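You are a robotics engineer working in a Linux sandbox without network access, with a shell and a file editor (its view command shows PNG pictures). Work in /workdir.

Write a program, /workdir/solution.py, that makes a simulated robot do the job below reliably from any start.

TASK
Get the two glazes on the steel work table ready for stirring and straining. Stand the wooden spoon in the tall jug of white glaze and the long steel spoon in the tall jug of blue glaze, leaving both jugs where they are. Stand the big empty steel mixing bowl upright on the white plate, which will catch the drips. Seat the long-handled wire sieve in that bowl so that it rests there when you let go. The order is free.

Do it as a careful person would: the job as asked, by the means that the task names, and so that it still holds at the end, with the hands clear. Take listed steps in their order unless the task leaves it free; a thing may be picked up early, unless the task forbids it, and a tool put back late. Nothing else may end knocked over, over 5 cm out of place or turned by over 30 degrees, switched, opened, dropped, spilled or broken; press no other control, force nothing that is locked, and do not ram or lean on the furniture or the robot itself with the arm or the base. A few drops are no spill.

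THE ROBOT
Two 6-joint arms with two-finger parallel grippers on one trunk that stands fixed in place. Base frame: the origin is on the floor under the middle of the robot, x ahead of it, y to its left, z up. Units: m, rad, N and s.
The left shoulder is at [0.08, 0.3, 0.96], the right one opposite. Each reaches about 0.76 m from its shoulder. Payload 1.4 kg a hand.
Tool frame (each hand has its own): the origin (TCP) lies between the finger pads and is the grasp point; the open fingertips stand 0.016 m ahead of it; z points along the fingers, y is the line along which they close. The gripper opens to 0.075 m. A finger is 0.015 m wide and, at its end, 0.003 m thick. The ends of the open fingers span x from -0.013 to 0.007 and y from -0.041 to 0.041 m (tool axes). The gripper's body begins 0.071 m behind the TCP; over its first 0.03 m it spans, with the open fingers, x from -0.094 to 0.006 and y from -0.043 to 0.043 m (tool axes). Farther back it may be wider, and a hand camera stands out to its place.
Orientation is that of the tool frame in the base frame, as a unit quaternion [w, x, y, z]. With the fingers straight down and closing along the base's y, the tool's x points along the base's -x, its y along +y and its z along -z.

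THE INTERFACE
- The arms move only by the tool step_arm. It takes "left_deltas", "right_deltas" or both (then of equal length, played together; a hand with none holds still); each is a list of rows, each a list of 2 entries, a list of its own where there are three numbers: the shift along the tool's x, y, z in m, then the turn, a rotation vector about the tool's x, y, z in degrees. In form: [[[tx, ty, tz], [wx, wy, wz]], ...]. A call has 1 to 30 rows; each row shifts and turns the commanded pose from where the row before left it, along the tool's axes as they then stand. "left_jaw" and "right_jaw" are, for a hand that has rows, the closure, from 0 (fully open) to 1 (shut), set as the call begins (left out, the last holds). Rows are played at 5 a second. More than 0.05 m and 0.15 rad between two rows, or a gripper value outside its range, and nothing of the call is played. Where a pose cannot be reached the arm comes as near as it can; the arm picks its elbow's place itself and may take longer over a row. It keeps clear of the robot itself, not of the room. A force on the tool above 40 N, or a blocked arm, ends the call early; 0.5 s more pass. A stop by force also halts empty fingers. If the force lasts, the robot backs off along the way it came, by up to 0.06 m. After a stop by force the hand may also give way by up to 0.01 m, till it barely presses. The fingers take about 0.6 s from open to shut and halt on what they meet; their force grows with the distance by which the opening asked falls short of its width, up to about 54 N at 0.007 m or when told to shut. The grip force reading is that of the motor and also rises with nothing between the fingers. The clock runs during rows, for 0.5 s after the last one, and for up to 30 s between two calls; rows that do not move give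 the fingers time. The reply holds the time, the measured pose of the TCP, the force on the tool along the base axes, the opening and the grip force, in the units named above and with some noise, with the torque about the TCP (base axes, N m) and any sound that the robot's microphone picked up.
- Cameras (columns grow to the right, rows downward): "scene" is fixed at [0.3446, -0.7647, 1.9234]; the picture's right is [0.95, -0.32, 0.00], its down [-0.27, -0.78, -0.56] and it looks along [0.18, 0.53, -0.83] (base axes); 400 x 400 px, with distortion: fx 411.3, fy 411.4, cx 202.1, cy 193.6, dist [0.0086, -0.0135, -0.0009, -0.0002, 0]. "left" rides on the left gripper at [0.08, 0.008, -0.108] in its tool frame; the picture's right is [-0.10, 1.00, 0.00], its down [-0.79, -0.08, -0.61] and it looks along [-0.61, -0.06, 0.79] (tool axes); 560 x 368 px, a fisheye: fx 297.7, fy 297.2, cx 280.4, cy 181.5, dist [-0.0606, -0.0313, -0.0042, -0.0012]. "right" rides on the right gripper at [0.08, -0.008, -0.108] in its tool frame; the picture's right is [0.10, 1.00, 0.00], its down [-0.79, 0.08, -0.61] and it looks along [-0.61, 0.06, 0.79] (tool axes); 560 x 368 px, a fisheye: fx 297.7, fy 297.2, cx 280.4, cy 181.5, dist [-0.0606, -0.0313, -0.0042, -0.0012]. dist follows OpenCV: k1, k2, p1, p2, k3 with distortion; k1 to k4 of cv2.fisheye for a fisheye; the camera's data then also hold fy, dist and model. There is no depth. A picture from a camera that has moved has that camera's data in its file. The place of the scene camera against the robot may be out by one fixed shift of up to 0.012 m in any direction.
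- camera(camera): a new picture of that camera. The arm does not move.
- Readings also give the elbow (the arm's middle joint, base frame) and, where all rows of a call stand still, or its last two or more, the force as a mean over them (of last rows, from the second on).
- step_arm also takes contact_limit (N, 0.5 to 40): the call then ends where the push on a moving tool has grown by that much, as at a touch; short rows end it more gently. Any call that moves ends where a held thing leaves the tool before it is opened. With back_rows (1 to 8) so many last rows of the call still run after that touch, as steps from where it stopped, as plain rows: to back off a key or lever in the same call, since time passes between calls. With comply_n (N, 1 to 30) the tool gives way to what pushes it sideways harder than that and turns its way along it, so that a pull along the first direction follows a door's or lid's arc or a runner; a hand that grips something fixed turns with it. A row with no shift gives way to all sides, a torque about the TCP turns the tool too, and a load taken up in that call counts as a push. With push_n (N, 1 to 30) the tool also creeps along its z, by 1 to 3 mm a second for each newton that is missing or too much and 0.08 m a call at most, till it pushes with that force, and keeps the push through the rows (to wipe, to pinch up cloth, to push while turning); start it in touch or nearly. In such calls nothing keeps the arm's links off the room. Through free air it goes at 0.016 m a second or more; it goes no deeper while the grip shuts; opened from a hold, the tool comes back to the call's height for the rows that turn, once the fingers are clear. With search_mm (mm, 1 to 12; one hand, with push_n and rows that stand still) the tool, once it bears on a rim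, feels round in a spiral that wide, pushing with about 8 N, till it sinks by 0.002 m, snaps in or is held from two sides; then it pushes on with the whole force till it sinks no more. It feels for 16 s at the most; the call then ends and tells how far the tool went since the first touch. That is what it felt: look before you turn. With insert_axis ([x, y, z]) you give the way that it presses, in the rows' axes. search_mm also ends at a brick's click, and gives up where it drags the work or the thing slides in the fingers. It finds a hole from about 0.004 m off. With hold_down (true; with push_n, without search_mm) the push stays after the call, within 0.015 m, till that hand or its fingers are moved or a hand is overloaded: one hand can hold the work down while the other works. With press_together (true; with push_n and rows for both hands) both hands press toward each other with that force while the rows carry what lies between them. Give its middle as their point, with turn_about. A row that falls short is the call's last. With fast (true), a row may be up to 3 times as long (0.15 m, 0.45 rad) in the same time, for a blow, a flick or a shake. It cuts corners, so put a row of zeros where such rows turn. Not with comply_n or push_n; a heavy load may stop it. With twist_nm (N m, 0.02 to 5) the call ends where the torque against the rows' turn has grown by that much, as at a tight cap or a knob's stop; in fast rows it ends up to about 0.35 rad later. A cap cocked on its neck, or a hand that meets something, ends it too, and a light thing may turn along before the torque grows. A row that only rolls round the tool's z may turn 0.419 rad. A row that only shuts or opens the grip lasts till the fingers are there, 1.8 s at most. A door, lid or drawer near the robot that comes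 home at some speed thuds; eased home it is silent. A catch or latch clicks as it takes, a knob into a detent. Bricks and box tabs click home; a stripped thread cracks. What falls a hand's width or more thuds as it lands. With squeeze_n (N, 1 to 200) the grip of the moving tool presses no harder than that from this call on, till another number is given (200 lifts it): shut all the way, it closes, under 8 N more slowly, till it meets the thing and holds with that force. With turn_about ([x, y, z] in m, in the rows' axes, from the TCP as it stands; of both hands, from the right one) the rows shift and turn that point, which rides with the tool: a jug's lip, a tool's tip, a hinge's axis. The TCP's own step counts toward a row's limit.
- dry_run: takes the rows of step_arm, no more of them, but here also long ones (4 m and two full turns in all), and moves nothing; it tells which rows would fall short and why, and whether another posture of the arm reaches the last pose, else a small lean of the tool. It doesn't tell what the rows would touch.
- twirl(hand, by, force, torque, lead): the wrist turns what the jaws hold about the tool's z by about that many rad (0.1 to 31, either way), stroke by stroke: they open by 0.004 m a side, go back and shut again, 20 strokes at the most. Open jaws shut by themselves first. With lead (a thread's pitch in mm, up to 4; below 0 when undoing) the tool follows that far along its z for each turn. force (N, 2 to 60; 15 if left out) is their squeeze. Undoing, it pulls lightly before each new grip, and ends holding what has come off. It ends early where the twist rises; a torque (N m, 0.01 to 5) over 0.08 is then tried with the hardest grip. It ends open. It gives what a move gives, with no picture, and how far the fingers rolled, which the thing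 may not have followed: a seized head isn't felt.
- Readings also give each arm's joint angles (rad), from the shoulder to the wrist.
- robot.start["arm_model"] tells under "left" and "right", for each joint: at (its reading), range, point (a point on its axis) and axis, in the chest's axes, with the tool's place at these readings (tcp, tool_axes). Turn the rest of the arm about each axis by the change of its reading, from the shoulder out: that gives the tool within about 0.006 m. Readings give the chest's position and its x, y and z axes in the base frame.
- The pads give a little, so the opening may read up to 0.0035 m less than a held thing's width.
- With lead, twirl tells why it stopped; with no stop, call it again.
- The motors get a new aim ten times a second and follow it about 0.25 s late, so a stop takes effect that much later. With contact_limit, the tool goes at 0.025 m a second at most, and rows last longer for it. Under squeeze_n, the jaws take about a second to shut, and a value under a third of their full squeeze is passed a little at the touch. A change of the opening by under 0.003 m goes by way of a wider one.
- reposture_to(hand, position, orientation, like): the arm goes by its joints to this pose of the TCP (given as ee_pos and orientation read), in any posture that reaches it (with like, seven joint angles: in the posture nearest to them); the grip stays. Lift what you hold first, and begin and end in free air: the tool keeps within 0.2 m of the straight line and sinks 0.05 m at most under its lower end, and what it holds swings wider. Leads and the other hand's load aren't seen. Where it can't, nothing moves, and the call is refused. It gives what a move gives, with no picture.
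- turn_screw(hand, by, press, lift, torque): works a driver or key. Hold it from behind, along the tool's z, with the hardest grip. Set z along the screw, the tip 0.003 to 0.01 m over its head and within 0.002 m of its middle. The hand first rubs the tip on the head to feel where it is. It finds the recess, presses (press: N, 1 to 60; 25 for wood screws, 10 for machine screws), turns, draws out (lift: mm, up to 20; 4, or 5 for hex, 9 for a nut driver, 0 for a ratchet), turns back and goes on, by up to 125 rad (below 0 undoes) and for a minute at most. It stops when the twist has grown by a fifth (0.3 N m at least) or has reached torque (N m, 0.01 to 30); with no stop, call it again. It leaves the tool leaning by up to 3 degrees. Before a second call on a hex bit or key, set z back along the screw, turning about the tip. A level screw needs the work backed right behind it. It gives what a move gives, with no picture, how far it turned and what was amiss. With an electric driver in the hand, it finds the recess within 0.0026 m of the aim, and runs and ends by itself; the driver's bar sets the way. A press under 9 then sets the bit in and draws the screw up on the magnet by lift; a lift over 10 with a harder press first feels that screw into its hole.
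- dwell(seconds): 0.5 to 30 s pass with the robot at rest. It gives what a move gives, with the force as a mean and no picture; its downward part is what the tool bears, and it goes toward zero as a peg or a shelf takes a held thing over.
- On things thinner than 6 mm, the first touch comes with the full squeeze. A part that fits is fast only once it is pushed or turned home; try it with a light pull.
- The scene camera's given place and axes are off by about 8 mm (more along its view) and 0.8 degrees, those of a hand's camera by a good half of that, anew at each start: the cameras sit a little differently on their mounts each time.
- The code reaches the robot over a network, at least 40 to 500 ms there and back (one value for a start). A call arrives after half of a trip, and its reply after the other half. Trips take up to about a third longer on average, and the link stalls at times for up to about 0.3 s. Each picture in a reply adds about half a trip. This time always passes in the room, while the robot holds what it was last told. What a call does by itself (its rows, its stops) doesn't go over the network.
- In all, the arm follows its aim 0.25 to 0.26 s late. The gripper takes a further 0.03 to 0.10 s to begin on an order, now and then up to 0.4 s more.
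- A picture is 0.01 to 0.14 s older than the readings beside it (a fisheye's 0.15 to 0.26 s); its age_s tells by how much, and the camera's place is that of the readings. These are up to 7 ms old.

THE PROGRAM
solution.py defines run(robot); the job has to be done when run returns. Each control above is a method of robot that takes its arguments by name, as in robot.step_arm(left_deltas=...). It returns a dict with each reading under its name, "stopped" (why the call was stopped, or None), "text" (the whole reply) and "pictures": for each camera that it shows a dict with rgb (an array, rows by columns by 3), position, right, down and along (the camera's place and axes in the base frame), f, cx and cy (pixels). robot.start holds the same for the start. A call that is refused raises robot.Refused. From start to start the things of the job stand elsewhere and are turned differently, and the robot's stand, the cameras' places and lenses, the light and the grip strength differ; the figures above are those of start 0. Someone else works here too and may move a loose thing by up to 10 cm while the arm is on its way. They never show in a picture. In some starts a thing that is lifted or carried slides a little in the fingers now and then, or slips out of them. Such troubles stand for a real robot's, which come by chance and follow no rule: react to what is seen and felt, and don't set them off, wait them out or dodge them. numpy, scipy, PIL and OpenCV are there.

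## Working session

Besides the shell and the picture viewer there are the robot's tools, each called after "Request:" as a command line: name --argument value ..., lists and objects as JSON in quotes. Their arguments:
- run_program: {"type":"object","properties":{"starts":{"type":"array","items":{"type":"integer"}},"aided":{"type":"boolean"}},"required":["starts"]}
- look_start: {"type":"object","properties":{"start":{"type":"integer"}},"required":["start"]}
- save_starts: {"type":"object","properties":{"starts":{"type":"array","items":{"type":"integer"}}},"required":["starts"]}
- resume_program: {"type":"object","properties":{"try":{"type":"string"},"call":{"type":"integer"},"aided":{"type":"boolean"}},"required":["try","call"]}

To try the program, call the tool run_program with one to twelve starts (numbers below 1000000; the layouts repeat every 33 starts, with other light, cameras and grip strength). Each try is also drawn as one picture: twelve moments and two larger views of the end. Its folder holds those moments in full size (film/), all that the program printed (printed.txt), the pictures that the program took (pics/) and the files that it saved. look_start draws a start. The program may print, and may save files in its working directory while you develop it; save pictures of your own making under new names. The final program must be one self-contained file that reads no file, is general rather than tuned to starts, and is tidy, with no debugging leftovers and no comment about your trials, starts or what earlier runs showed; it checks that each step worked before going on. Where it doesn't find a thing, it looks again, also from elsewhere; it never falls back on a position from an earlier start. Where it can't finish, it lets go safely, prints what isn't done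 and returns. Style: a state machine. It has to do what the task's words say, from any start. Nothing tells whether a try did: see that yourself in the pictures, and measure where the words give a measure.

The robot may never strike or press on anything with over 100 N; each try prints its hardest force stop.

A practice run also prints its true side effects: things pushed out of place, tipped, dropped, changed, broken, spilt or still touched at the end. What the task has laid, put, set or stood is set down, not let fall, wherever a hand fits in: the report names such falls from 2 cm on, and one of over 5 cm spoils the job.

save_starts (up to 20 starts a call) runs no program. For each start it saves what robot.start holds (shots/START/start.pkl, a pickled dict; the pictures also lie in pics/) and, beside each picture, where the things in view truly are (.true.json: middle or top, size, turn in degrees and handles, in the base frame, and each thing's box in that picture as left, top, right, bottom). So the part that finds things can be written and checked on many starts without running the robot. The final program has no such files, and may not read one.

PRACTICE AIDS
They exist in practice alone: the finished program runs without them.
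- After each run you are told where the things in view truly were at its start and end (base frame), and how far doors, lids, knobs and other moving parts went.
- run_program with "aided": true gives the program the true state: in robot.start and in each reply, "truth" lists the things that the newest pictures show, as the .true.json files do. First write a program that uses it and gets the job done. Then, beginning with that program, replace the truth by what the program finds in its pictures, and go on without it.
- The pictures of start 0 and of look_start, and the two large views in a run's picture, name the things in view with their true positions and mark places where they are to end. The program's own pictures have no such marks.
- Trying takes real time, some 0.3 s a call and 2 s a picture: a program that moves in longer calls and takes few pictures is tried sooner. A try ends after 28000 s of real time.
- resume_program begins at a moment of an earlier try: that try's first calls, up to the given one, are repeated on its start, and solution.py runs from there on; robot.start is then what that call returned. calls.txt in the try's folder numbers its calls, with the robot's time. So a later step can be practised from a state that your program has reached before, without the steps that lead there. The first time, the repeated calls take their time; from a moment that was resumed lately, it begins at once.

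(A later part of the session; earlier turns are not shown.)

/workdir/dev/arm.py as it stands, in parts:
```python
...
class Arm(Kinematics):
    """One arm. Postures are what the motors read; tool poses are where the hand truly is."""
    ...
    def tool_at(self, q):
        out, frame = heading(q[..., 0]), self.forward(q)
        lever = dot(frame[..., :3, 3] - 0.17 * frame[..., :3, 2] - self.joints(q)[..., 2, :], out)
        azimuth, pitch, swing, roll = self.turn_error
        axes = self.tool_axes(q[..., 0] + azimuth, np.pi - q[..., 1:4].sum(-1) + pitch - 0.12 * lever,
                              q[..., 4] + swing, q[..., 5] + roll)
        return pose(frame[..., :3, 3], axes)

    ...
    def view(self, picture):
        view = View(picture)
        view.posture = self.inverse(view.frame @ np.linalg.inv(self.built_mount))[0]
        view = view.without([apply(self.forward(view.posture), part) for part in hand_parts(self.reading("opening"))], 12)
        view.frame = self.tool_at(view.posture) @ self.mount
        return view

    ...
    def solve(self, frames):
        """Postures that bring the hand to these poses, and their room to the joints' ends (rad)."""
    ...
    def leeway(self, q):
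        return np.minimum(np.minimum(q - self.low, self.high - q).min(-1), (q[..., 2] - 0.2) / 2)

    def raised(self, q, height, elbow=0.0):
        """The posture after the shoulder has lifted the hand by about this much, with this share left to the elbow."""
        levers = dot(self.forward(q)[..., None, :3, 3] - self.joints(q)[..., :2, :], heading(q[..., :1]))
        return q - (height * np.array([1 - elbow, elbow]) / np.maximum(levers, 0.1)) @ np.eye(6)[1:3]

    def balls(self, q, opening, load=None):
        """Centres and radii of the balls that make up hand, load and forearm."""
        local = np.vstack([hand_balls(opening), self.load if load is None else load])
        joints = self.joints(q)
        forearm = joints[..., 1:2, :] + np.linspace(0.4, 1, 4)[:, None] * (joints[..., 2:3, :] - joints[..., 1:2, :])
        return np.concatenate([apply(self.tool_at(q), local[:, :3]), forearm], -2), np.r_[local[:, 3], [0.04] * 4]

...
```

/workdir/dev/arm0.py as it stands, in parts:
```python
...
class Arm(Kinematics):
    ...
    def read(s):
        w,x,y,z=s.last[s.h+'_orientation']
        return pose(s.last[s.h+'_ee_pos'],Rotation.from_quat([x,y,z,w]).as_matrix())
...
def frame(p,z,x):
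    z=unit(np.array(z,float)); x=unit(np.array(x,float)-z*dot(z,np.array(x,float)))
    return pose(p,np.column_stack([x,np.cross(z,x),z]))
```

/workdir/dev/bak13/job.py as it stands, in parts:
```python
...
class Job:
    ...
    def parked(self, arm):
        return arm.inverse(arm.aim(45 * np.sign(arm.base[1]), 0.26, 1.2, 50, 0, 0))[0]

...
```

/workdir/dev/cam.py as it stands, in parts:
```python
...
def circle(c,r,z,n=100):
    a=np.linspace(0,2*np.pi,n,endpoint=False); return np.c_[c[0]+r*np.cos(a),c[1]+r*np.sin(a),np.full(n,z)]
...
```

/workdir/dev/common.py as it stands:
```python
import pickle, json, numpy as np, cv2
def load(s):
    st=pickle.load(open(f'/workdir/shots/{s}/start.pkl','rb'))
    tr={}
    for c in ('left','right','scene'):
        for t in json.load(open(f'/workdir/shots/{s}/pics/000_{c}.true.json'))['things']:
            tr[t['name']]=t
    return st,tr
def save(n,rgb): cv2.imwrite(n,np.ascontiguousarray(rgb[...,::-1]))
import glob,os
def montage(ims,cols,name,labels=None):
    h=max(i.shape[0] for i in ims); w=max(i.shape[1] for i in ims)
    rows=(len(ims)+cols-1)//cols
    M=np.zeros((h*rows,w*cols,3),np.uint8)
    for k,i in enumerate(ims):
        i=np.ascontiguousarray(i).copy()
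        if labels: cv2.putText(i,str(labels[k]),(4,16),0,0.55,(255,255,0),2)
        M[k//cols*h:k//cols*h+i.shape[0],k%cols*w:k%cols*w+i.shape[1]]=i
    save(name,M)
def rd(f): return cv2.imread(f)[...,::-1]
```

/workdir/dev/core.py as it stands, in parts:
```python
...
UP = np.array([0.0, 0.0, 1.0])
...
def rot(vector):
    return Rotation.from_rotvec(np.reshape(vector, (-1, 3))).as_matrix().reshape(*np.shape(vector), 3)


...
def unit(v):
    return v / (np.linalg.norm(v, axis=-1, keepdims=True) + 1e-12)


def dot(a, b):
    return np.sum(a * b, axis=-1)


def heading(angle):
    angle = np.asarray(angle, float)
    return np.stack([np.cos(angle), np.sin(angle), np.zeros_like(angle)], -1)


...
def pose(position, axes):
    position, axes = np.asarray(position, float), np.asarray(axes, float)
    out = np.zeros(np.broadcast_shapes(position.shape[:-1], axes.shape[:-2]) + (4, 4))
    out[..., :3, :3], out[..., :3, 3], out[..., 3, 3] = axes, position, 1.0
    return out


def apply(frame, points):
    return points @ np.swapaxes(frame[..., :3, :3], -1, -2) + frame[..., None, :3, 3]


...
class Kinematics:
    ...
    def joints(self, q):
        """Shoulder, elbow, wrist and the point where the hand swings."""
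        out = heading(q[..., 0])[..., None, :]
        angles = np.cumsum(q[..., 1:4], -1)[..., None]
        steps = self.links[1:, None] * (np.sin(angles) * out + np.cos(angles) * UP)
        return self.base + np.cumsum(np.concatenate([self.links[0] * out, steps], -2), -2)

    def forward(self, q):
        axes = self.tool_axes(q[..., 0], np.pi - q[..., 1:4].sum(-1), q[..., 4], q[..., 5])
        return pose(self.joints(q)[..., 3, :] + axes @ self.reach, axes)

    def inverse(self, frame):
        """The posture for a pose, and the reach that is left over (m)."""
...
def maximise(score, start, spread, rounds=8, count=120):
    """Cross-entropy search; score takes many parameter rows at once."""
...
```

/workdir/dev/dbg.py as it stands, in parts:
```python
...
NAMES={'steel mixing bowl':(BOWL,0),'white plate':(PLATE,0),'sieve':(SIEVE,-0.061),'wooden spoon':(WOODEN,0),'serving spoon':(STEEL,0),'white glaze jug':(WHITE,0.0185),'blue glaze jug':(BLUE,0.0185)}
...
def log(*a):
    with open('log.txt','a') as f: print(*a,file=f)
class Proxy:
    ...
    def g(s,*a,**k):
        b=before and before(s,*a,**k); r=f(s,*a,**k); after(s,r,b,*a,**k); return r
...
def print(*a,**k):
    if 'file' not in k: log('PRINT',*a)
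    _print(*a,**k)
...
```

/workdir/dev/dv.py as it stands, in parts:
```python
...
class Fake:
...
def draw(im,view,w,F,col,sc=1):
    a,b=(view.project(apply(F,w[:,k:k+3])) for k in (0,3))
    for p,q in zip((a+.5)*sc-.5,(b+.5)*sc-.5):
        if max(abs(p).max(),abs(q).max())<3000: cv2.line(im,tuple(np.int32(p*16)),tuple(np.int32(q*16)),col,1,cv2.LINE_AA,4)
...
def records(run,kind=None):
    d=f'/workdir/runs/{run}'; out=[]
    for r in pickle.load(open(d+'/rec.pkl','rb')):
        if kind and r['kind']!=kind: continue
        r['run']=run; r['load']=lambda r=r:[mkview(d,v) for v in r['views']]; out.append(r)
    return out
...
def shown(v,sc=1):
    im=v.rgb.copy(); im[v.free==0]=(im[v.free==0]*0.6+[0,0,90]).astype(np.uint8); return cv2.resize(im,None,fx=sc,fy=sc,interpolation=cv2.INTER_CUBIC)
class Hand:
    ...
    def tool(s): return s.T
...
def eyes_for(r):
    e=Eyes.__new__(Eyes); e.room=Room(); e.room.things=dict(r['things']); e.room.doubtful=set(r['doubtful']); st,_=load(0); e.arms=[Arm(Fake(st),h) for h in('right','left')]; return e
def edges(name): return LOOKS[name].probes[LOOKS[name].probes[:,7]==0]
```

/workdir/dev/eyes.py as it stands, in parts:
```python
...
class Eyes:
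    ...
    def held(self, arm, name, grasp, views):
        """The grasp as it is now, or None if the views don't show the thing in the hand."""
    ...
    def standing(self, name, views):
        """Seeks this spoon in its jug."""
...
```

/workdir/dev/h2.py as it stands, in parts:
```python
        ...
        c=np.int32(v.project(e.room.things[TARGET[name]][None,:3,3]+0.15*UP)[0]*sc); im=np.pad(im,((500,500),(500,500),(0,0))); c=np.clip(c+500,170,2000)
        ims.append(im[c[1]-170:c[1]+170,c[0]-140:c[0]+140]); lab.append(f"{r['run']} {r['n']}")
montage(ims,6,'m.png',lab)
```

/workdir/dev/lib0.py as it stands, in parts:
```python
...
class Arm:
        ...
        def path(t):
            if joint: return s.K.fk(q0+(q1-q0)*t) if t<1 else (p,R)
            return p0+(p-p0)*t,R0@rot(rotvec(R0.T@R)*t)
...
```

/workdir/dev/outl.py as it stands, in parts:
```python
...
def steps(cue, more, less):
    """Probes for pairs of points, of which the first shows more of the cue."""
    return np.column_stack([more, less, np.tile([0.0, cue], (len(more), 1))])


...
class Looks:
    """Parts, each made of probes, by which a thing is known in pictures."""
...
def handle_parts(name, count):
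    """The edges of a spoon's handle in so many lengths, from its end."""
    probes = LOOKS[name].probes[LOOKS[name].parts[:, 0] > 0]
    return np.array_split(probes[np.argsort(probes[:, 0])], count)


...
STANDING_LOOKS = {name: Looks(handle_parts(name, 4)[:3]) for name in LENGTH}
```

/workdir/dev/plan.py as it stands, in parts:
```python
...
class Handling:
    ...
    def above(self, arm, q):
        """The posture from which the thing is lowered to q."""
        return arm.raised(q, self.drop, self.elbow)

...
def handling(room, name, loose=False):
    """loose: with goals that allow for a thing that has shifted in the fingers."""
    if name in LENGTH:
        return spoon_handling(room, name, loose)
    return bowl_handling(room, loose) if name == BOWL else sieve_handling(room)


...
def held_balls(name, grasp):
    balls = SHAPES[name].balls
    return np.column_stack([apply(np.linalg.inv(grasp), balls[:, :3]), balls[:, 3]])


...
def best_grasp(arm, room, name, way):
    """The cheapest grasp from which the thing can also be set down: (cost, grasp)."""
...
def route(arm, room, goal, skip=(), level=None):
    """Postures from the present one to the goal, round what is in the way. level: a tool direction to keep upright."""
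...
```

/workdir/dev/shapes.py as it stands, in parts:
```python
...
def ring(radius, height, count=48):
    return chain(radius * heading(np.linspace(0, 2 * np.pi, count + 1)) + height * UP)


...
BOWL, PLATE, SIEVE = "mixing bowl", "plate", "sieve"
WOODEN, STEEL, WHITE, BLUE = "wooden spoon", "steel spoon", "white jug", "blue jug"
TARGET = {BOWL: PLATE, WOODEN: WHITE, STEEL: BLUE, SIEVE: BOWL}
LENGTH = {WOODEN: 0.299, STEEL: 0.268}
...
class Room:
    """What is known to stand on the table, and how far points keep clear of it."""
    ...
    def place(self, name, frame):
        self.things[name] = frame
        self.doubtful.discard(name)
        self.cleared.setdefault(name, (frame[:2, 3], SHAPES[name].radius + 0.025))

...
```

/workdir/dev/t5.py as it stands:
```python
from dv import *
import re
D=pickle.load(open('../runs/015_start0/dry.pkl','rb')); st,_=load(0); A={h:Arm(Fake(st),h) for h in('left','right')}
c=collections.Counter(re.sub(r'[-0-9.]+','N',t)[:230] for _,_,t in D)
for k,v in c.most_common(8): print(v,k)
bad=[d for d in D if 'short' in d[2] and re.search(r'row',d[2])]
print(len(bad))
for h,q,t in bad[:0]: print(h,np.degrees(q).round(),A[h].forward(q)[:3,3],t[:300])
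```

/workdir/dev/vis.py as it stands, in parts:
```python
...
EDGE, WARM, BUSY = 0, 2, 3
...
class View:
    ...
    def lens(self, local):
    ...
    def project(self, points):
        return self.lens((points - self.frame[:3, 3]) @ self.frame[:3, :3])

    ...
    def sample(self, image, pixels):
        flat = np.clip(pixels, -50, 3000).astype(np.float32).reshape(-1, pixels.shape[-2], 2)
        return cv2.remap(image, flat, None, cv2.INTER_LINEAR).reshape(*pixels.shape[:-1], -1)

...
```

```bash
cd /workdir/dev; cat >> t5.py <<'E'
for h,q,t in D:
    if 'every' not in t: print(h,np.degrees(q).round(),A[h].forward(q)[:3,3],A[h].joints(q)[1],t[20:70])
r=[r for r in records('014_start65','recheck') if r['args'][0]==SIEVE][0]
st,_=load(32); a=Arm(Fake(st),'left'); a.turn_error=np.radians([1.5,-.5,-1.7,2.8]); room=Room()
for n,f in r['things'].items(): room.place(n,f)
way=handling(room,SIEVE); c,g=best_grasp(a,room,SIEVE,way); q0=a.solve(room.things[SIEVE]@g)[0]; q1=a.raised(q0,0.1)
q=np.radians([19,-13,88,87,-13,35.])
a.posture=lambda:q1; a.jaw=0.0; a.load=held_balls(SIEVE,g); a.load[:,3]+=0.12*np.linalg.norm(a.load[:,:3],axis=1)
p=route(a,room,a.raised(way.above(a,q),0.03),(SIEVE,),g[2,:3])
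for x in p[1::2]: print(np.degrees(x).round(),a.forward(x)[:3,3],'centre r %.3f'%dot(a.joints(x)[3]-a.base,heading(x[0])), np.degrees(a.inverse(a.forward(x))[0]).round())
E
OMP_NUM_THREADS=1 python3 t5.py | tail -20
```

```text
7
left [-65. -69. 127.  64.  30. -18.] [0.19 0.19 1.04] [-0.03  0.5   1.06]  short: row 20 (row 20: the arm would meet the rob
left [ 67. -32. 149.  92. -53. -43.] [0.2  0.24 0.95] [0.01 0.19 1.18]  short: row 12, 13, 14, 15, 16, 17, 18, 19, 20 (ro
right [-63. -74. 157.  96.  82.  77.] [ 0.22 -0.23  1.01] [-0.04 -0.09  1.03] l short: row 17, 18, 19, 20 (row 17: the arm would
right [ 66.  10.  45. -26.  51. 100.] [0.05 0.07 1.49] [ 0.09 -0.24  1.22] l short: row 20 (row 20: the arm would meet the ro
right [ 13. -66. 123.  96. -59.  11.] [ 0.12 -0.43  1.03] [-0.16 -0.35  1.07] l short: row 19, 20 (row 19: the arm would meet th
right [ 66. -56. 154.  41. -84.   2.] [ 0.24 -0.3   0.97] [-0.02 -0.48  1.11] l short: row 13, 14, 15, 16, 17, 18, 19, 20 (row 1
right [ 34. -82. 139.  52. -11.  13.] [ 0.22 -0.22  1.02] [-0.14 -0.43  1.  ] l short: row 14, 15, 16, 17, 18, 19, 20 (row 14: t
[ 53.   2.  77.  56. -34.  44.] [0.36 0.59 1.09] centre r 0.329 [ 53.   2.  77.  56. -34.  44.]
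[ 50.  -3.  78.  59. -32.  44.] [0.36 0.56 1.11] centre r 0.301 [ 50.  -3.  78.  59. -32.  44.]
[ 47.  -9.  79.  62. -30.  43.] [0.35 0.53 1.13] centre r 0.271 [ 47.  -9.  79.  62. -30.  43.]
[ 44. -14.  80.  65. -28.  42.] [0.34 0.5  1.14] centre r 0.241 [ 44. -14.  80.  65. -28.  42.]
[ 41. -20.  81.  67. -26.  41.] [0.33 0.47 1.16] centre r 0.209 [ 41. -20.  81.  67. -26.  41.]
[ 38. -25.  82.  70. -24.  40.] [0.31 0.44 1.17] centre r 0.177 [ 38. -25.  82.  70. -24.  40.]
[ 35. -31.  83.  73. -23.  39.] [0.29 0.42 1.18] centre r 0.145 [ 35. -31.  83.  73. -23.  39.]
[ 32. -36.  84.  76. -21.  38.] [0.27 0.39 1.18] centre r 0.113 [ 32. -36.  84.  76. -21.  38.]
[ 28. -42.  85.  79. -19.  38.] [0.25 0.37 1.18] centre r 0.080 [ 28. -42.  85.  79. -19.  38.]
[ 25. -47.  86.  81. -17.  37.] [0.23 0.35 1.18] centre r 0.049 [ 25. -47.  86.  81. -17.  37.]
[ 22. -53.  87.  84. -15.  36.] [0.2  0.34 1.18] centre r 0.018 [ 22. -53.  87.  84. -15.  36.]
[ 19. -58.  88.  87. -13.  35.] [0.18 0.33 1.18] centre r -0.012 [-161.  -35.   91.  187.   13. -145.]
```

```bash
cd /workdir/dev; cat > h3.py <<'E'
from dv import *
import sys
ims=[];lab=[]
for run in sys.argv[1].split(','):
  for name in [{'b':BOWL,'w':WOODEN,'s':STEEL,'v':SIEVE}[c] for c in sys.argv[2]]:
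    r=[r for r in records(run,'held') if r['args'][1]==name][0]
    vs=r['load'](); hand=Hand(r['args'][0]); g=r['args'][2]; e=eyes_for(r); g1=e.held(hand,name,g,vs)
    v=vs[1]; im=shown(v,1.5)
    for n,F in r['things'].items():
        if n!=name: draw(im,v,edges(n),F,(255,255,0),1.5)
    if g1 is not None: draw(im,v,edges(name),hand.tool()@np.linalg.inv(g1),(0,255,0),1.5)
    ims.append(im[:400]); lab.append(f"{r['run']} {r['n']}")
montage(ims,2,'m.png',lab)
E
OMP_NUM_THREADS=1 python3 h3.py 014_start37,014_start38,014_start65 bw
```

```text
(no output)
```

View /workdir/dev/m.png

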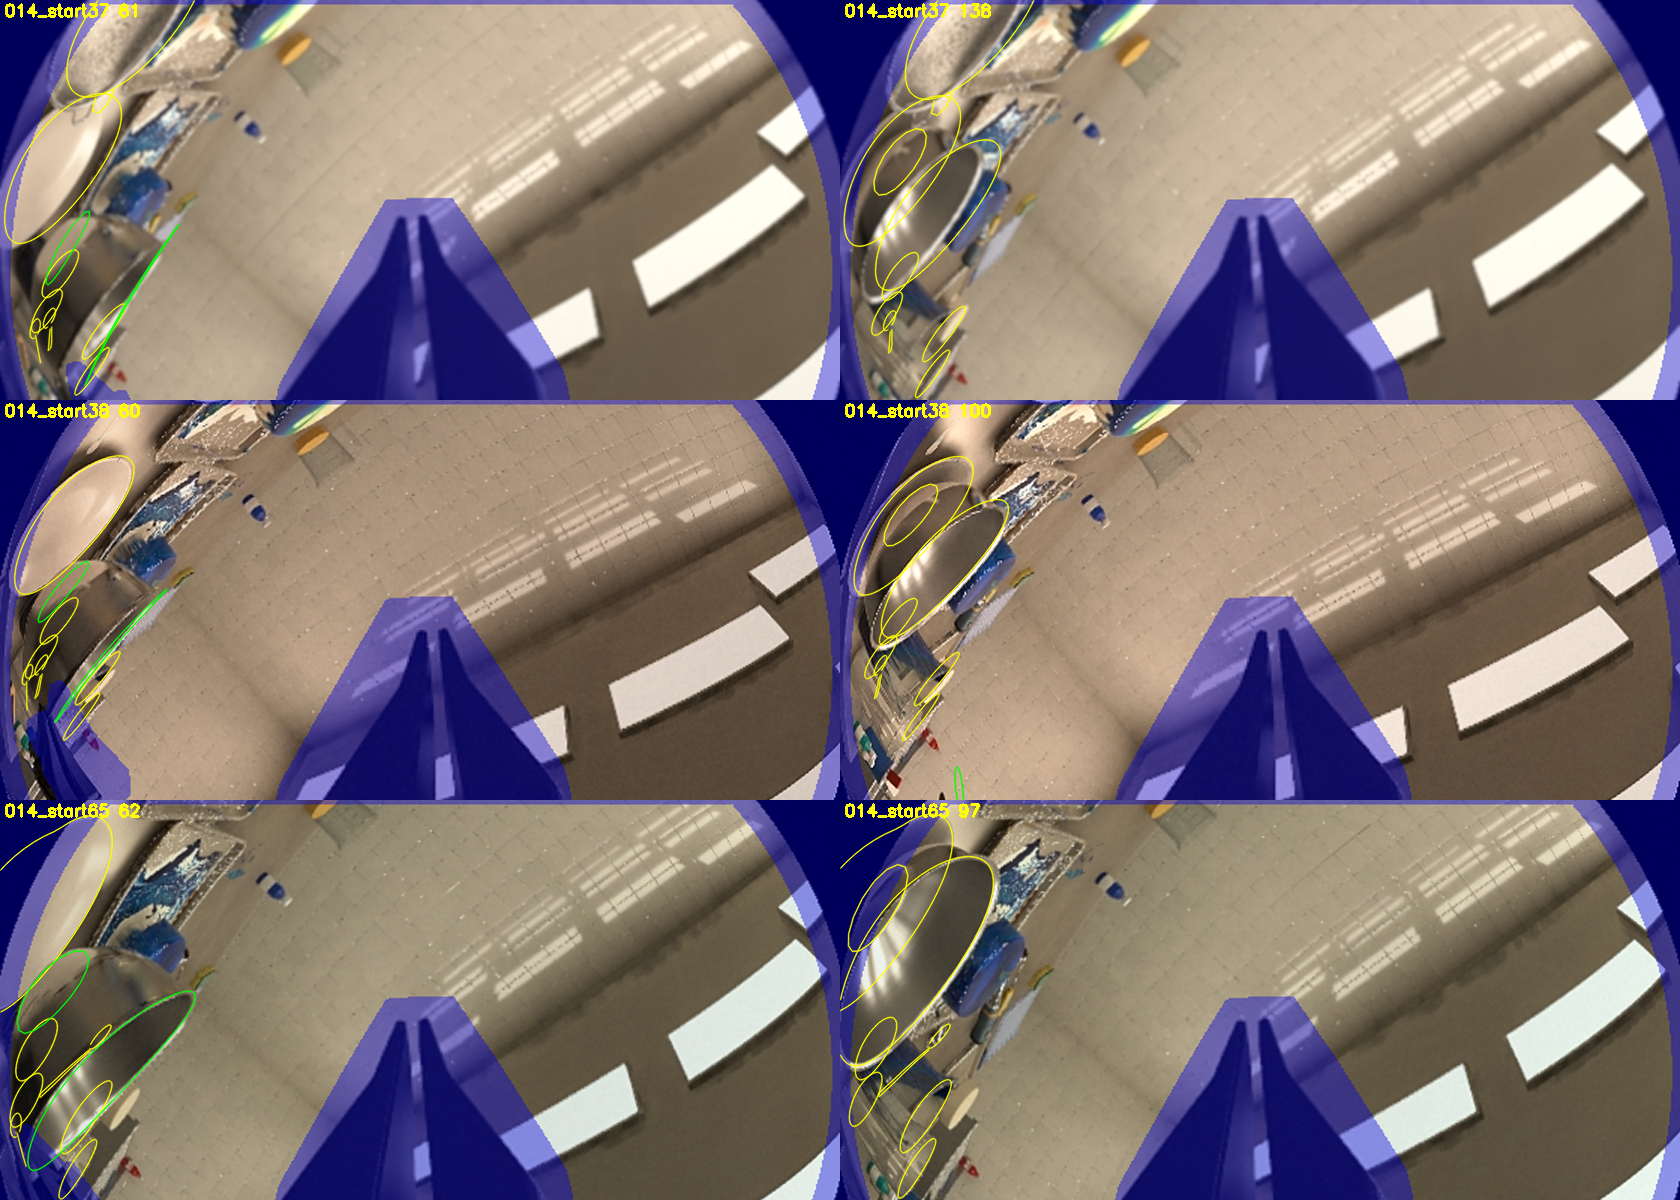

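```bash
cd /workdir/dev; cat >> dv.py <<'E'
OFF={v[0]:v[1] for v in NAMES.values()}
HND={WOODEN:(-0.059,0,0.006),STEEL:(-0.037,0,0.010),SIEVE:(0.169,0,0.061)}
def perr(name,F,t):
    """error (mm) of centre and, for handled things, of the far end"""
    c=apply(F,np.array([[-OFF[name],0,t['size'][2]/2]]))[0]-t['centre']
    if name not in HND: return c*1000,c*1000
    h=apply(F,np.array([HND[name]]))[0]-t['handles'][0]
    k=(LENGTH[name]/2/-HND[name][0]) if name in LENGTH else 0.061/0.108
    return c*1000,(c+(c-h)*k)*1000
def corr_of(run):
    out={}
    for l in open(f'/workdir/runs/{run}/log.txt'):
        if 'aligned' in l:
            a=[np.array(x.split(']')[0].split(),float) for x in l.split('[')[1:]]; out[l.split()[1]]=pose(a[0]/1000,rot(np.radians(a[1])))
    return out
E
cat > h4.py <<'E'
from dv import *
import sys
bf=Looks.best_fit; last={}
def spy(s,*a,**k): last['r']=bf(s,*a,**k); return last['r']
Looks.best_fit=spy
for name in (BOWL,WOODEN,STEEL,SIEVE):
  for run in sys.argv[1].split(','):
    for r in [r for r in records(run,'held') if r['args'][1]==name][:2]:
        vs=r['load'](); hand=Hand(r['args'][0]); g=r['args'][2]; e=eyes_for(r); t=r['truth'][name]
        other=[v for v in vs if v.camera not in('scene',hand.hand)]; base=[v for v in vs if v not in other and not(name==BOWL and v.fisheye)]
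        sets=[base]
        if other:
            u=copy.copy(other[0]); u.frame=u.frame@np.linalg.inv(corr_of(run)[u.camera]); u.fields={}
            sets+=[base+other,base+[u]]
        o=f"{run[-7:]} {name[:6]} nom {perr(name,hand.tool()@np.linalg.inv(g),t)[1].round()}"
        for s in sets:
            e.held(hand,name,g,s); F,b=last['r']; o+=' | %.2f %s'%(b,perr(name,F,t)[1].round())
            if name==BOWL: o+=' t%+.0f'%(np.degrees(np.arccos(F[2,2]))-t['tilt'])
        print(o.replace('.]',']').replace('. ',' '))
E
OMP_NUM_THREADS=1 python3 h4.py 013_start2,013_start5,014_start37,014_start38,014_start60,014_start65 | sed -E 's/ +/ /g'
```

```text
_start2 mixing nom [20 -3 40] | 0.45 [ -4 -10 6] t+3
_start2 mixing nom [14 -2 26] | 0.43 [ -2 -11 5] t-1
_start5 mixing nom [ 8 -4 25] | 0.43 [ -9 -16 8] t-1
_start5 mixing nom [ -7 -4 -19] | 0.30 [-5 -2 -4] t-2
start37 mixing nom [-1 11 55] | 0.33 [-6 9 12] t+2 | 0.39 [-16 13 2] t+11 | 0.49 [-8 6 9] t+2
start37 mixing nom [-9 3 8] | 0.33 [-5 8 12] t-4 | 0.34 [-27 20 14] t-3 | 0.48 [-9 6 9] t-4
start38 mixing nom [ 9 -2 28] | 0.60 [ -7 -12 8] t-0 | 0.60 [ -7 -13 7] t+3 | 0.62 [-6 -9 5] t+1
start38 mixing nom [ -6 -15 5] | 0.57 [ -7 -16 4] t+4 | 0.58 [ -7 -17 4] t+2 | 0.62 [ -7 -14 5] t+1
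start60 mixing nom [ 6 -6 -11] | 0.33 [-3 0 6] t-2 | 0.31 [-3 2 7] t-1 | 0.33 [1 3 9] t-0
start60 mixing nom [-2 -1 6] | 0.33 [-8 4 5] t-1 | 0.41 [-3 3 10] t-1 | 0.38 [ 1 4 14] t+0
start65 mixing nom [-4 2 -4] | 0.44 [-2 -0 9] t-1 | 0.54 [-8 3 3] t-2 | 0.54 [-6 3 4] t-1
_start2 wooden nom [ 15 2 -19] | 0.52 [-3 2 4]
_start2 wooden nom [ 17 5 -18] | 0.58 [ 0 4 -5]
_start5 wooden nom [ -3 6 -10] | 0.43 [ -3 8 -11]
start37 wooden nom [ 24 5 -24] | 0.37 [-6 -7 1] | 0.30 [-6 -7 1] | 0.36 [-0 0 11]
start37 wooden nom [-10 -8 -2] | 0.38 [-11 -7 -0] | 0.31 [-12 -8 -1] | 0.36 [-4 -2 7]
start38 wooden nom [ 2 7 -6] | 0.40 [ 1 -1 7] | 0.30 [ 2 6 -7] | 0.29 [ 2 8 -9]
start60 wooden nom [ 4 12 -9] | 0.34 [-7 -1 5] | 0.39 [-8 -2 3] | 0.37 [-16 -5 16]
start65 wooden nom [-14 -1 -4] | 0.28 [-15 2 -5] | 0.29 [-8 2 1] | 0.29 [-5 1 3]
start65 wooden nom [-6 -3 3] | 0.29 [-5 -2 4] | 0.29 [-6 -2 4] | 0.28 [-3 -2 6]
_start2 steel nom [ -9 4 -11] | 0.34 [-93 -58 -9]
_start2 steel nom [-14 8 36] | 0.31 [-20 2 54]
start37 steel nom [-27 -10 -26] | 0.40 [-17 -14 -18] | 0.33 [-21 -17 -22] | 0.36 [-8 -5 -3]
start38 steel nom [ 1 17 8] | 0.26 [-109 -30 -73] | 0.27 [-24 -3 -9] | 0.26 [-53 -15 -43]
start38 steel nom [-16 0 -1] | 0.33 [-135 -49 -65] | 0.25 [-21 -6 -4] | 0.30 [-33 -7 -11]
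start60 steel nom [-13 -3 -5] | 0.30 [-18 -2 -3] | 0.63 [-20 -1 -4] | 0.62 [-13 1 4]
start65 steel nom [-18 -10 6] | 0.56 [-14 -9 7] | 0.64 [-15 -9 7] | 0.65 [-12 -9 8]
_start2 sieve nom [ 4 -5 16] | 0.52 [ 1 -4 1]
_start2 sieve nom [-0 -4 1] | 0.52 [-0 -4 2]
start37 sieve nom [ -2 -11 34] | 0.42 [ 2 -6 7] | 0.51 [ -4 -12 2] | 0.46 [-4 -2 7]
start37 sieve nom [ -6 -10 1] | 0.47 [ -7 -10 2] | 0.53 [ -6 -12 2] | 0.52 [-9 -5 8]
start38 sieve nom [-2 -7 -1] | 0.51 [-2 -7 1] | 0.53 [-1 -6 -0] | 0.52 [-2 -9 5]
start60 sieve nom [-1 -3 -0] | 0.45 [-4 -6 3] | 0.52 [-4 -5 2] | 0.47 [-6 -2 6]
start65 sieve nom [ -1 -16 46] | 0.31 [23 -3 10] | 0.28 [18 -1 10] | 0.31 [15 -1 10]
```

```bash
cd /workdir/dev; cat > t3.py <<'E'
from dv import *
st,tr=load(0)
hand='left'
a=Arm(Fake(st),hand); a.reply={hand+'_opening':0.004}; v=a.view(st['pictures'][hand])
P=[];S=[]
for dx,dy in ((0,0),(.05,0),(-.05,-.05),(-.05,.15),(0.0,.05),(0,0)):
    o=np.array([dx,dy,0]); pl=np.array([.515,.16,0])+o
    P+=list(ring(.127,.925,8)[:,0]+pl)+list(ring(.127,1.13,8)[:,0]+pl)
    for j in ((.487,-.219,0),(.51,-.062,0)):
        j=np.array(j)+o; S+=list(np.linspace(j+[-.01,0,1.17],j+[-.18,-.04,1.42],8))
P=np.array(P);S=np.array(S)
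W=np.vstack([P,S]+[ring(.13,z,16)[:,0]+[.44,.3,0] for z in (1.05,1.2)])
rows,cols=np.indices(v.free.shape); fr=cv2.GaussianBlur((v.free*np.clip((280-np.hypot(cols-280,rows-182))/90,0,1)).astype(np.float32),(0,0),10)
def sc(q):
    F=a.tool_at(q)@a.mount; cov=[]
    for X in (P,S):
        loc=np.einsum('nij,nki->nkj',F[:,:3,:3],X[None]-F[:,None,:3,3]); cov.append(v.sample(fr,v.lens(loc))[...,0].mean(1))
    pts,rad=a.balls(q,0.004); d=(np.linalg.norm(pts[:,::3,None]-W[None,None],axis=-1)-rad[::3,None]).min((1,2))
    low=(pts[...,2]-rad).min(1); dist=np.linalg.norm(F[:,:3,3]-S.mean(0),axis=1)
    sc.info=cov[0],cov[1],d,low,dist,a.leeway(q),F[:,:3,3]
    return .5*cov[0]+cov[1]-8*np.maximum(.13-d,0)-5*np.maximum(1.17-low,0)-3*np.maximum(.12-a.leeway(q),0)-.5*dist-np.maximum(-.7-q[:,1],0)
print(sc(a.parked[None]),[np.round(x[0],2) for x in sc.info])
for az in (.4,.9,1.4):
  for roll in (.3,1.0,1.7):
    q=maximise(sc,[az,0,.9,1.1,-1.2,roll],[.3,.3,.3,.4,.2,.4],14,120); s=sc(q[None])[0]
    print('%.2f'%s,np.degrees(q).round(),[np.round(x[0],2).tolist() for x in sc.info],a.forward(q)[:3,3])
E
OMP_NUM_THREADS=1 python3 t3.py
```

```text
[0.34] [np.float32(0.51), np.float32(0.48), np.float64(0.17), np.float64(1.2), np.float64(0.8), np.float64(0.35), array([0.24, 0.65, 1.23])]
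0.79 [ 31. -20.  39.  94. -52.  48.] [0.18000000715255737, 0.9900000095367432, 0.13, 1.26, 0.57, 0.13, [0.18, 0.39, 1.3]] [0.28 0.3  1.34]
0.78 [ 44. -17.  43.  92. -67.  61.] [0.20000000298023224, 0.9800000190734863, 0.13, 1.26, 0.6, 0.16, [0.21, 0.43, 1.3]] [0.3  0.33 1.34]
0.86 [ 22. -40.  48.  31. -81. 110.] [0.3700000047683716, 0.9800000190734863, 0.23, 1.22, 0.6, 0.12, [0.05, 0.25, 1.6]] [0.09 0.14 1.53]
0.79 [ 43. -17.  41.  94. -65.  59.] [0.20000000298023224, 0.9800000190734863, 0.13, 1.26, 0.59, 0.13, [0.21, 0.43, 1.3]] [0.29 0.33 1.34]
0.79 [ 42. -17.  42.  93. -66.  60.] [0.20000000298023224, 0.9800000190734863, 0.13, 1.26, 0.59, 0.15, [0.21, 0.43, 1.3]] [0.3  0.33 1.34]
0.79 [ 48. -10.  37.  94. -69.  64.] [0.27000001072883606, 0.9700000286102295, 0.13, 1.27, 0.63, 0.13, [0.23, 0.47, 1.3]] [0.32 0.37 1.34]
0.79 [ 44. -24.  45.  94. -59.  54.] [0.25, 0.9599999785423279, 0.13, 1.26, 0.59, 0.13, [0.17, 0.41, 1.29]] [0.26 0.32 1.33]
0.79 [ 35. -19.  40.  94. -56.  51.] [0.18000000715255737, 0.9900000095367432, 0.13, 1.26, 0.57, 0.13, [0.19, 0.4, 1.3]] [0.28 0.31 1.34]
0.79 [ 39. -25.  44.  94. -57.  50.] [0.18000000715255737, 0.9900000095367432, 0.13, 1.25, 0.57, 0.13, [0.16, 0.39, 1.29]] [0.26 0.3  1.34]
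```

```bash
cd /workdir/dev; python3 - <<'E'
s=open('t3.py').read(); i=s.index('for az in')
open('t3b.py','w').write(s[:i]+'''for q in ([55,-8,42,88,-70,66],[55,-4,42,84,-72,70],[52,-8,44,86,-70,68],[58,-2,42,84,-72,72],[50,-10,42,88,-70,70]):
    q=np.radians(q); s=sc(q[None])[0]; print('%.2f'%s,np.degrees(q).round(),[np.round(x[0],2).tolist() for x in sc.info],a.forward(q)[:3,3])
''')
E
OMP_NUM_THREADS=1 python3 t3b.py
cat > h2.py <<'E'
from dv import *
import sys
ims=[];lab=[]
r=[r for r in records(sys.argv[1],'standing') if r['args'][0]==STEEL][int(sys.argv[2])]
r2=[r for r in records(sys.argv[3],'standing') if r['args'][0]==STEEL][int(sys.argv[4])]
for r in (r,r2):
    vs=r['load'](); e=eyes_for(r); t=r['truth'][STEEL]
    c,h=np.array(t['centre']),np.array(t['handles'][0]); ax=unit(c-h)
    for v in vs[:6]:
        sc=2 if v.fisheye else 3
        im=shown(v,sc)
        for p in v.project(np.array([c-ax*0.134,c+ax*0.07])): cv2.circle(im,tuple(np.int32(p*sc).tolist()),5,(0,255,0),1)
        c0=np.int32(v.project(e.room.things[BLUE][None,:3,3]+0.15*UP)[0]*sc); im=np.pad(im,((500,500),(500,500),(0,0))); c0=np.clip(c0+500,200,2000)
        ims.append(im[c0[1]-200:c0[1]+200,c0[0]-140:c0[0]+140]); lab.append(f"{r['run']} {r['n']}")
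montage(ims,6,'m.png',lab)
E
python3 h2.py 014_start60 0 014_start37 0
```

```text
[0.34] [np.float32(0.51), np.float32(0.48), np.float64(0.17), np.float64(1.2), np.float64(0.8), np.float64(0.35), array([0.24, 0.65, 1.23])]
0.69 [ 55.  -8.  42.  88. -70.  66.] [0.4000000059604645, 0.8799999952316284, 0.12, 1.25, 0.67, 0.24, [0.23, 0.52, 1.29]] [0.32 0.43 1.33]
0.67 [ 55.  -4.  42.  84. -72.  70.] [0.46000000834465027, 0.8299999833106995, 0.12, 1.25, 0.69, 0.27, [0.25, 0.54, 1.28]] [0.34 0.45 1.32]
0.64 [ 52.  -8.  44.  86. -70.  68.] [0.41999998688697815, 0.8700000047683716, 0.12, 1.25, 0.67, 0.27, [0.25, 0.51, 1.28]] [0.34 0.42 1.32]
0.64 [ 58.  -2.  42.  84. -72.  72.] [0.5, 0.7799999713897705, 0.13, 1.24, 0.72, 0.27, [0.25, 0.57, 1.28]] [0.34 0.48 1.31]
0.70 [ 50. -10.  42.  88. -70.  70.] [0.36000001430511475, 0.8700000047683716, 0.13, 1.27, 0.65, 0.24, [0.24, 0.5, 1.3]] [0.33 0.4  1.34]
```

View /workdir/dev/m.png

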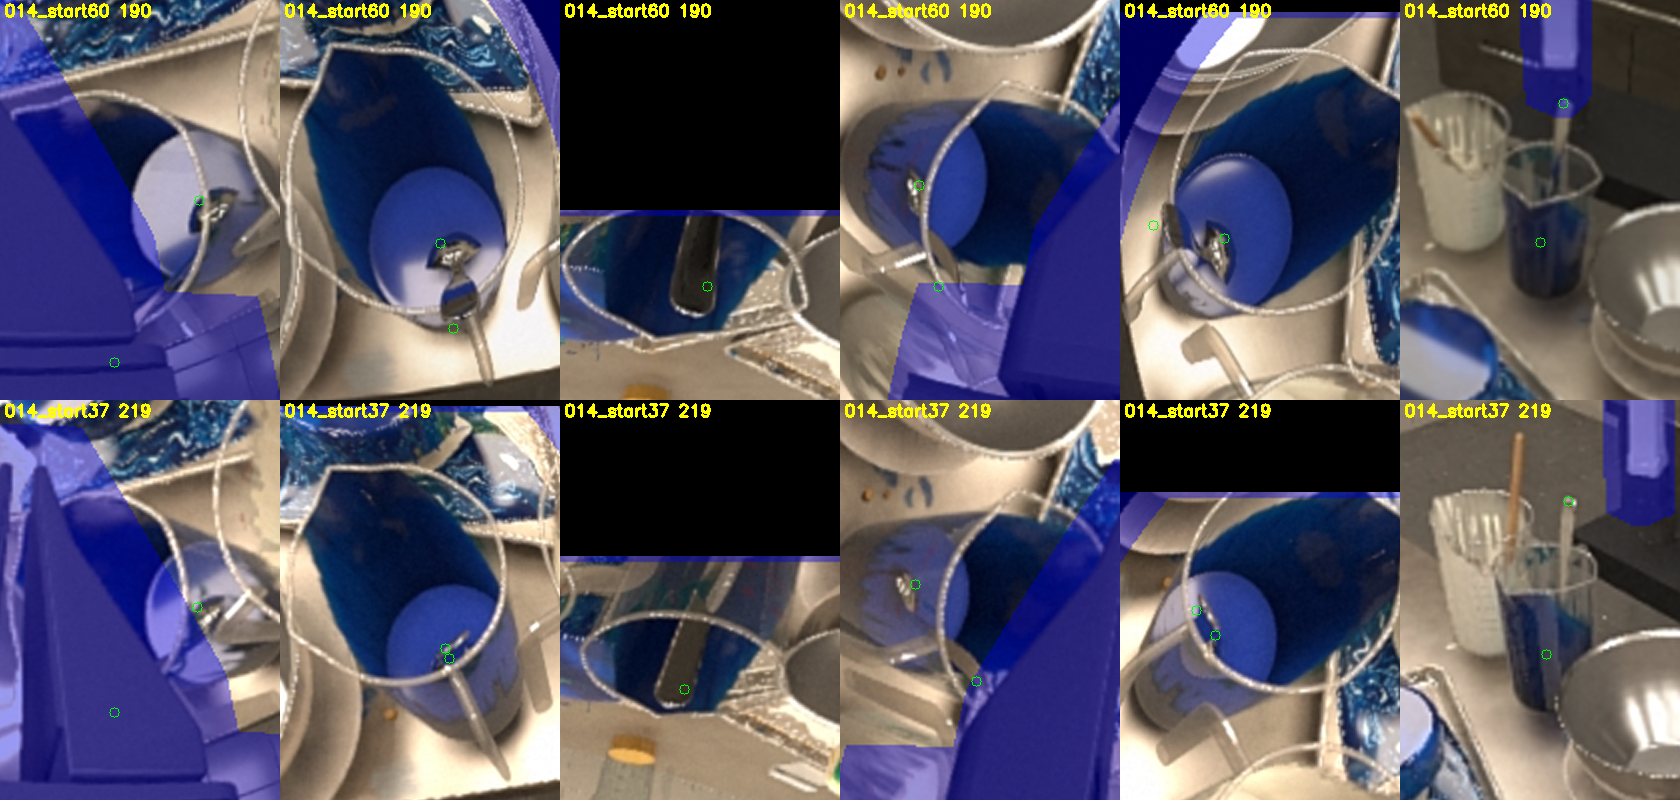

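```bash
cd /workdir/dev; cat > b_stand.py <<'E'
from dv import *
import sys
bf=Looks.best_fit; last={}
def spy(s,*a,**k): last['r']=bf(s,*a,**k); return last['r']
Looks.best_fit=spy
RUNS=sys.argv[1].split(',') if len(sys.argv)>1 and ',' in sys.argv[1] else sorted(os.path.basename(d) for d in glob.glob('/workdir/runs/'+sys.argv[1]) if os.path.exists(d+'/rec.pkl'))
name=STEEL if sys.argv[2]=='s' else WOODEN
head=np.array([(0.068,-0.008,0.008),(0.068,0.008,0.008),(0.062,0,0.01),(0.072,0,0.006)]*2)
off=np.repeat([[0,0,0.03],[0,0,-0.03]],4,0)
V={'old':Looks(handle_parts(name,4)[:3]),
   'head':Looks(handle_parts(name,4)[:3]+[steps(BUSY,head,head+off)]),
   'head2':Looks(handle_parts(name,3)[:2]+[steps(BUSY,head[:4],(head+off)[:4]),steps(BUSY,head[4:],(head+off)[4:])]),
   'head3':Looks(handle_parts(name,3)+[steps(BUSY,np.tile(head,(2,1)),np.vstack([head+off,head+off[:,[0,2,1]]*1.2]))])}
if name==WOODEN: V={'old':V['old']}
res=collections.defaultdict(list)
for run in RUNS:
    seen=set()
    for r in records(run):
        if r['kind'] not in('standing','search') or len(r['views'])<6 or len(r['views'])>13 or r['n'] in seen or TARGET[name] not in r['things']: continue
        t=r['truth'][name]; pos=t['centre'][2]>1.0
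        if r['kind']=='search' and (r['args'][0]!=BOWL or r['truth'][BOWL]['centre'][1]<0): continue
        seen.add(r['n']); vs=r['load'](); e=eyes_for(r); o=f"{run} {r['n']} {r['kind']} {str(r['args'][0])[:6]} {'POS' if pos else 'neg'}"
        for k,L in V.items():
            STANDING_LOOKS[name]=L; e.standing(name,vs); F,b=last['r']; o+=' | %.2f'%b
            if pos: o+=' %3.0f'%np.linalg.norm(perr(name,F,t)[0])
            res[k,pos].append(b)
        print(o)
for k in V: print(k,np.sort(res[k,True]),np.sort(res[k,False])[::-1][:6])
E
OMP_NUM_THREADS=1 python3 b_stand.py '01[34]*' s
```

```text
013_start2 113 search mixing neg | 0.46 | 0.36 | 0.36 | 0.31
013_start2 203 standing wooden neg | 0.43 | 0.36 | 0.37 | 0.30
013_start2 265 standing steel  POS | 0.50   7 | 0.51   4 | 0.51   6 | 0.43   6
013_start2 300 search mixing POS | 0.58  11 | 0.56   3 | 0.52   3 | 0.45   6
013_start27 77 search mixing neg | 0.33 | 0.21 | 0.34 | 0.29
013_start27 231 standing steel  POS | 0.52  20 | 0.59   8 | 0.62   7 | 0.48   5
013_start27 264 search mixing POS | 0.54   6 | 0.49   8 | 0.46   8 | 0.41  13
013_start27 403 standing wooden POS | 0.54  11 | 0.56  11 | 0.47  11 | 0.45  10
013_start5 183 standing wooden neg | 0.31 | 0.30 | 0.19 | 0.28
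013_start5 362 standing steel  neg | 0.54 | 0.53 | 0.51 | 0.51
014_start37 89 search mixing neg | 0.39 | 0.22 | 0.32 | 0.23
014_start37 124 search mixing neg | 0.35 | 0.23 | 0.28 | 0.27
014_start37 160 standing wooden neg | 0.36 | 0.35 | 0.38 | 0.35
014_start37 219 standing steel  POS | 0.53   6 | 0.52   9 | 0.62   8 | 0.50  24
014_start37 279 search mixing POS | 0.51   8 | 0.43   6 | 0.46   6 | 0.41   6
014_start37 295 search mixing POS | 0.64   5 | 0.59  13 | 0.69  13 | 0.51   7
014_start38 84 search mixing neg | 0.39 | 0.27 | 0.32 | 0.25
014_start38 119 standing wooden neg | 0.53 | 0.31 | 0.28 | 0.25
014_start38 207 standing steel  POS | 0.60  22 | 0.35  28 | 0.34  37 | 0.28  28
014_start38 240 search mixing POS | 0.46  14 | 0.36  17 | 0.27  51 | 0.27  53
014_start38 256 search mixing POS | 0.54  20 | 0.47  28 | 0.41  14 | 0.47  31
014_start60 84 search mixing neg | 0.36 | 0.26 | 0.32 | 0.28
014_start60 128 standing wooden neg | 0.35 | 0.34 | 0.46 | 0.25
014_start60 190 standing steel  POS | 0.42  10 | 0.49  10 | 0.57   9 | 0.35   8
014_start60 202 standing steel  POS | 0.44  19 | 0.51   9 | 0.58   9 | 0.39   8
014_start60 226 standing steel  POS | 0.55  46 | 0.50  10 | 0.54  10 | 0.39  10
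014_start60 259 search mixing POS | 0.57  10 | 0.54  10 | 0.50  11 | 0.42  11
014_start60 275 search mixing POS | 0.57  11 | 0.59  10 | 0.60  10 | 0.42  14
014_start65 82 search mixing neg | 0.43 | 0.44 | 0.52 | 0.51
014_start65 119 standing wooden neg | 0.39 | 0.32 | 0.28 | 0.31
014_start65 232 standing steel  POS | 0.64  14 | 0.60   7 | 0.63   6 | 0.52  11
014_start65 411 search mixing POS | 0.67   7 | 0.70   8 | 0.74   8 | 0.63  10
old [0.42 0.44 0.46 0.5  0.51 0.52 0.53 0.54 0.54 0.54 0.55 0.57 0.57 0.58 0.6  0.64 0.64 0.67] [0.54 0.53 0.46 0.43 0.43 0.39]
head [0.35 0.36 0.43 0.47 0.49 0.49 0.5  0.51 0.51 0.52 0.54 0.56 0.56 0.59 0.59 0.59 0.6  0.7 ] [0.53 0.44 0.36 0.36 0.35 0.34]
head2 [0.27 0.34 0.41 0.46 0.46 0.47 0.5  0.51 0.52 0.54 0.57 0.58 0.6  0.62 0.62 0.63 0.69 0.74] [0.52 0.51 0.46 0.38 0.37 0.36]
head3 [0.27 0.28 0.35 0.39 0.39 0.41 0.41 0.42 0.42 0.43 0.45 0.45 0.47 0.48 0.5  0.51 0.52 0.63] [0.51 0.51 0.35 0.31 0.31 0.3 ]
```

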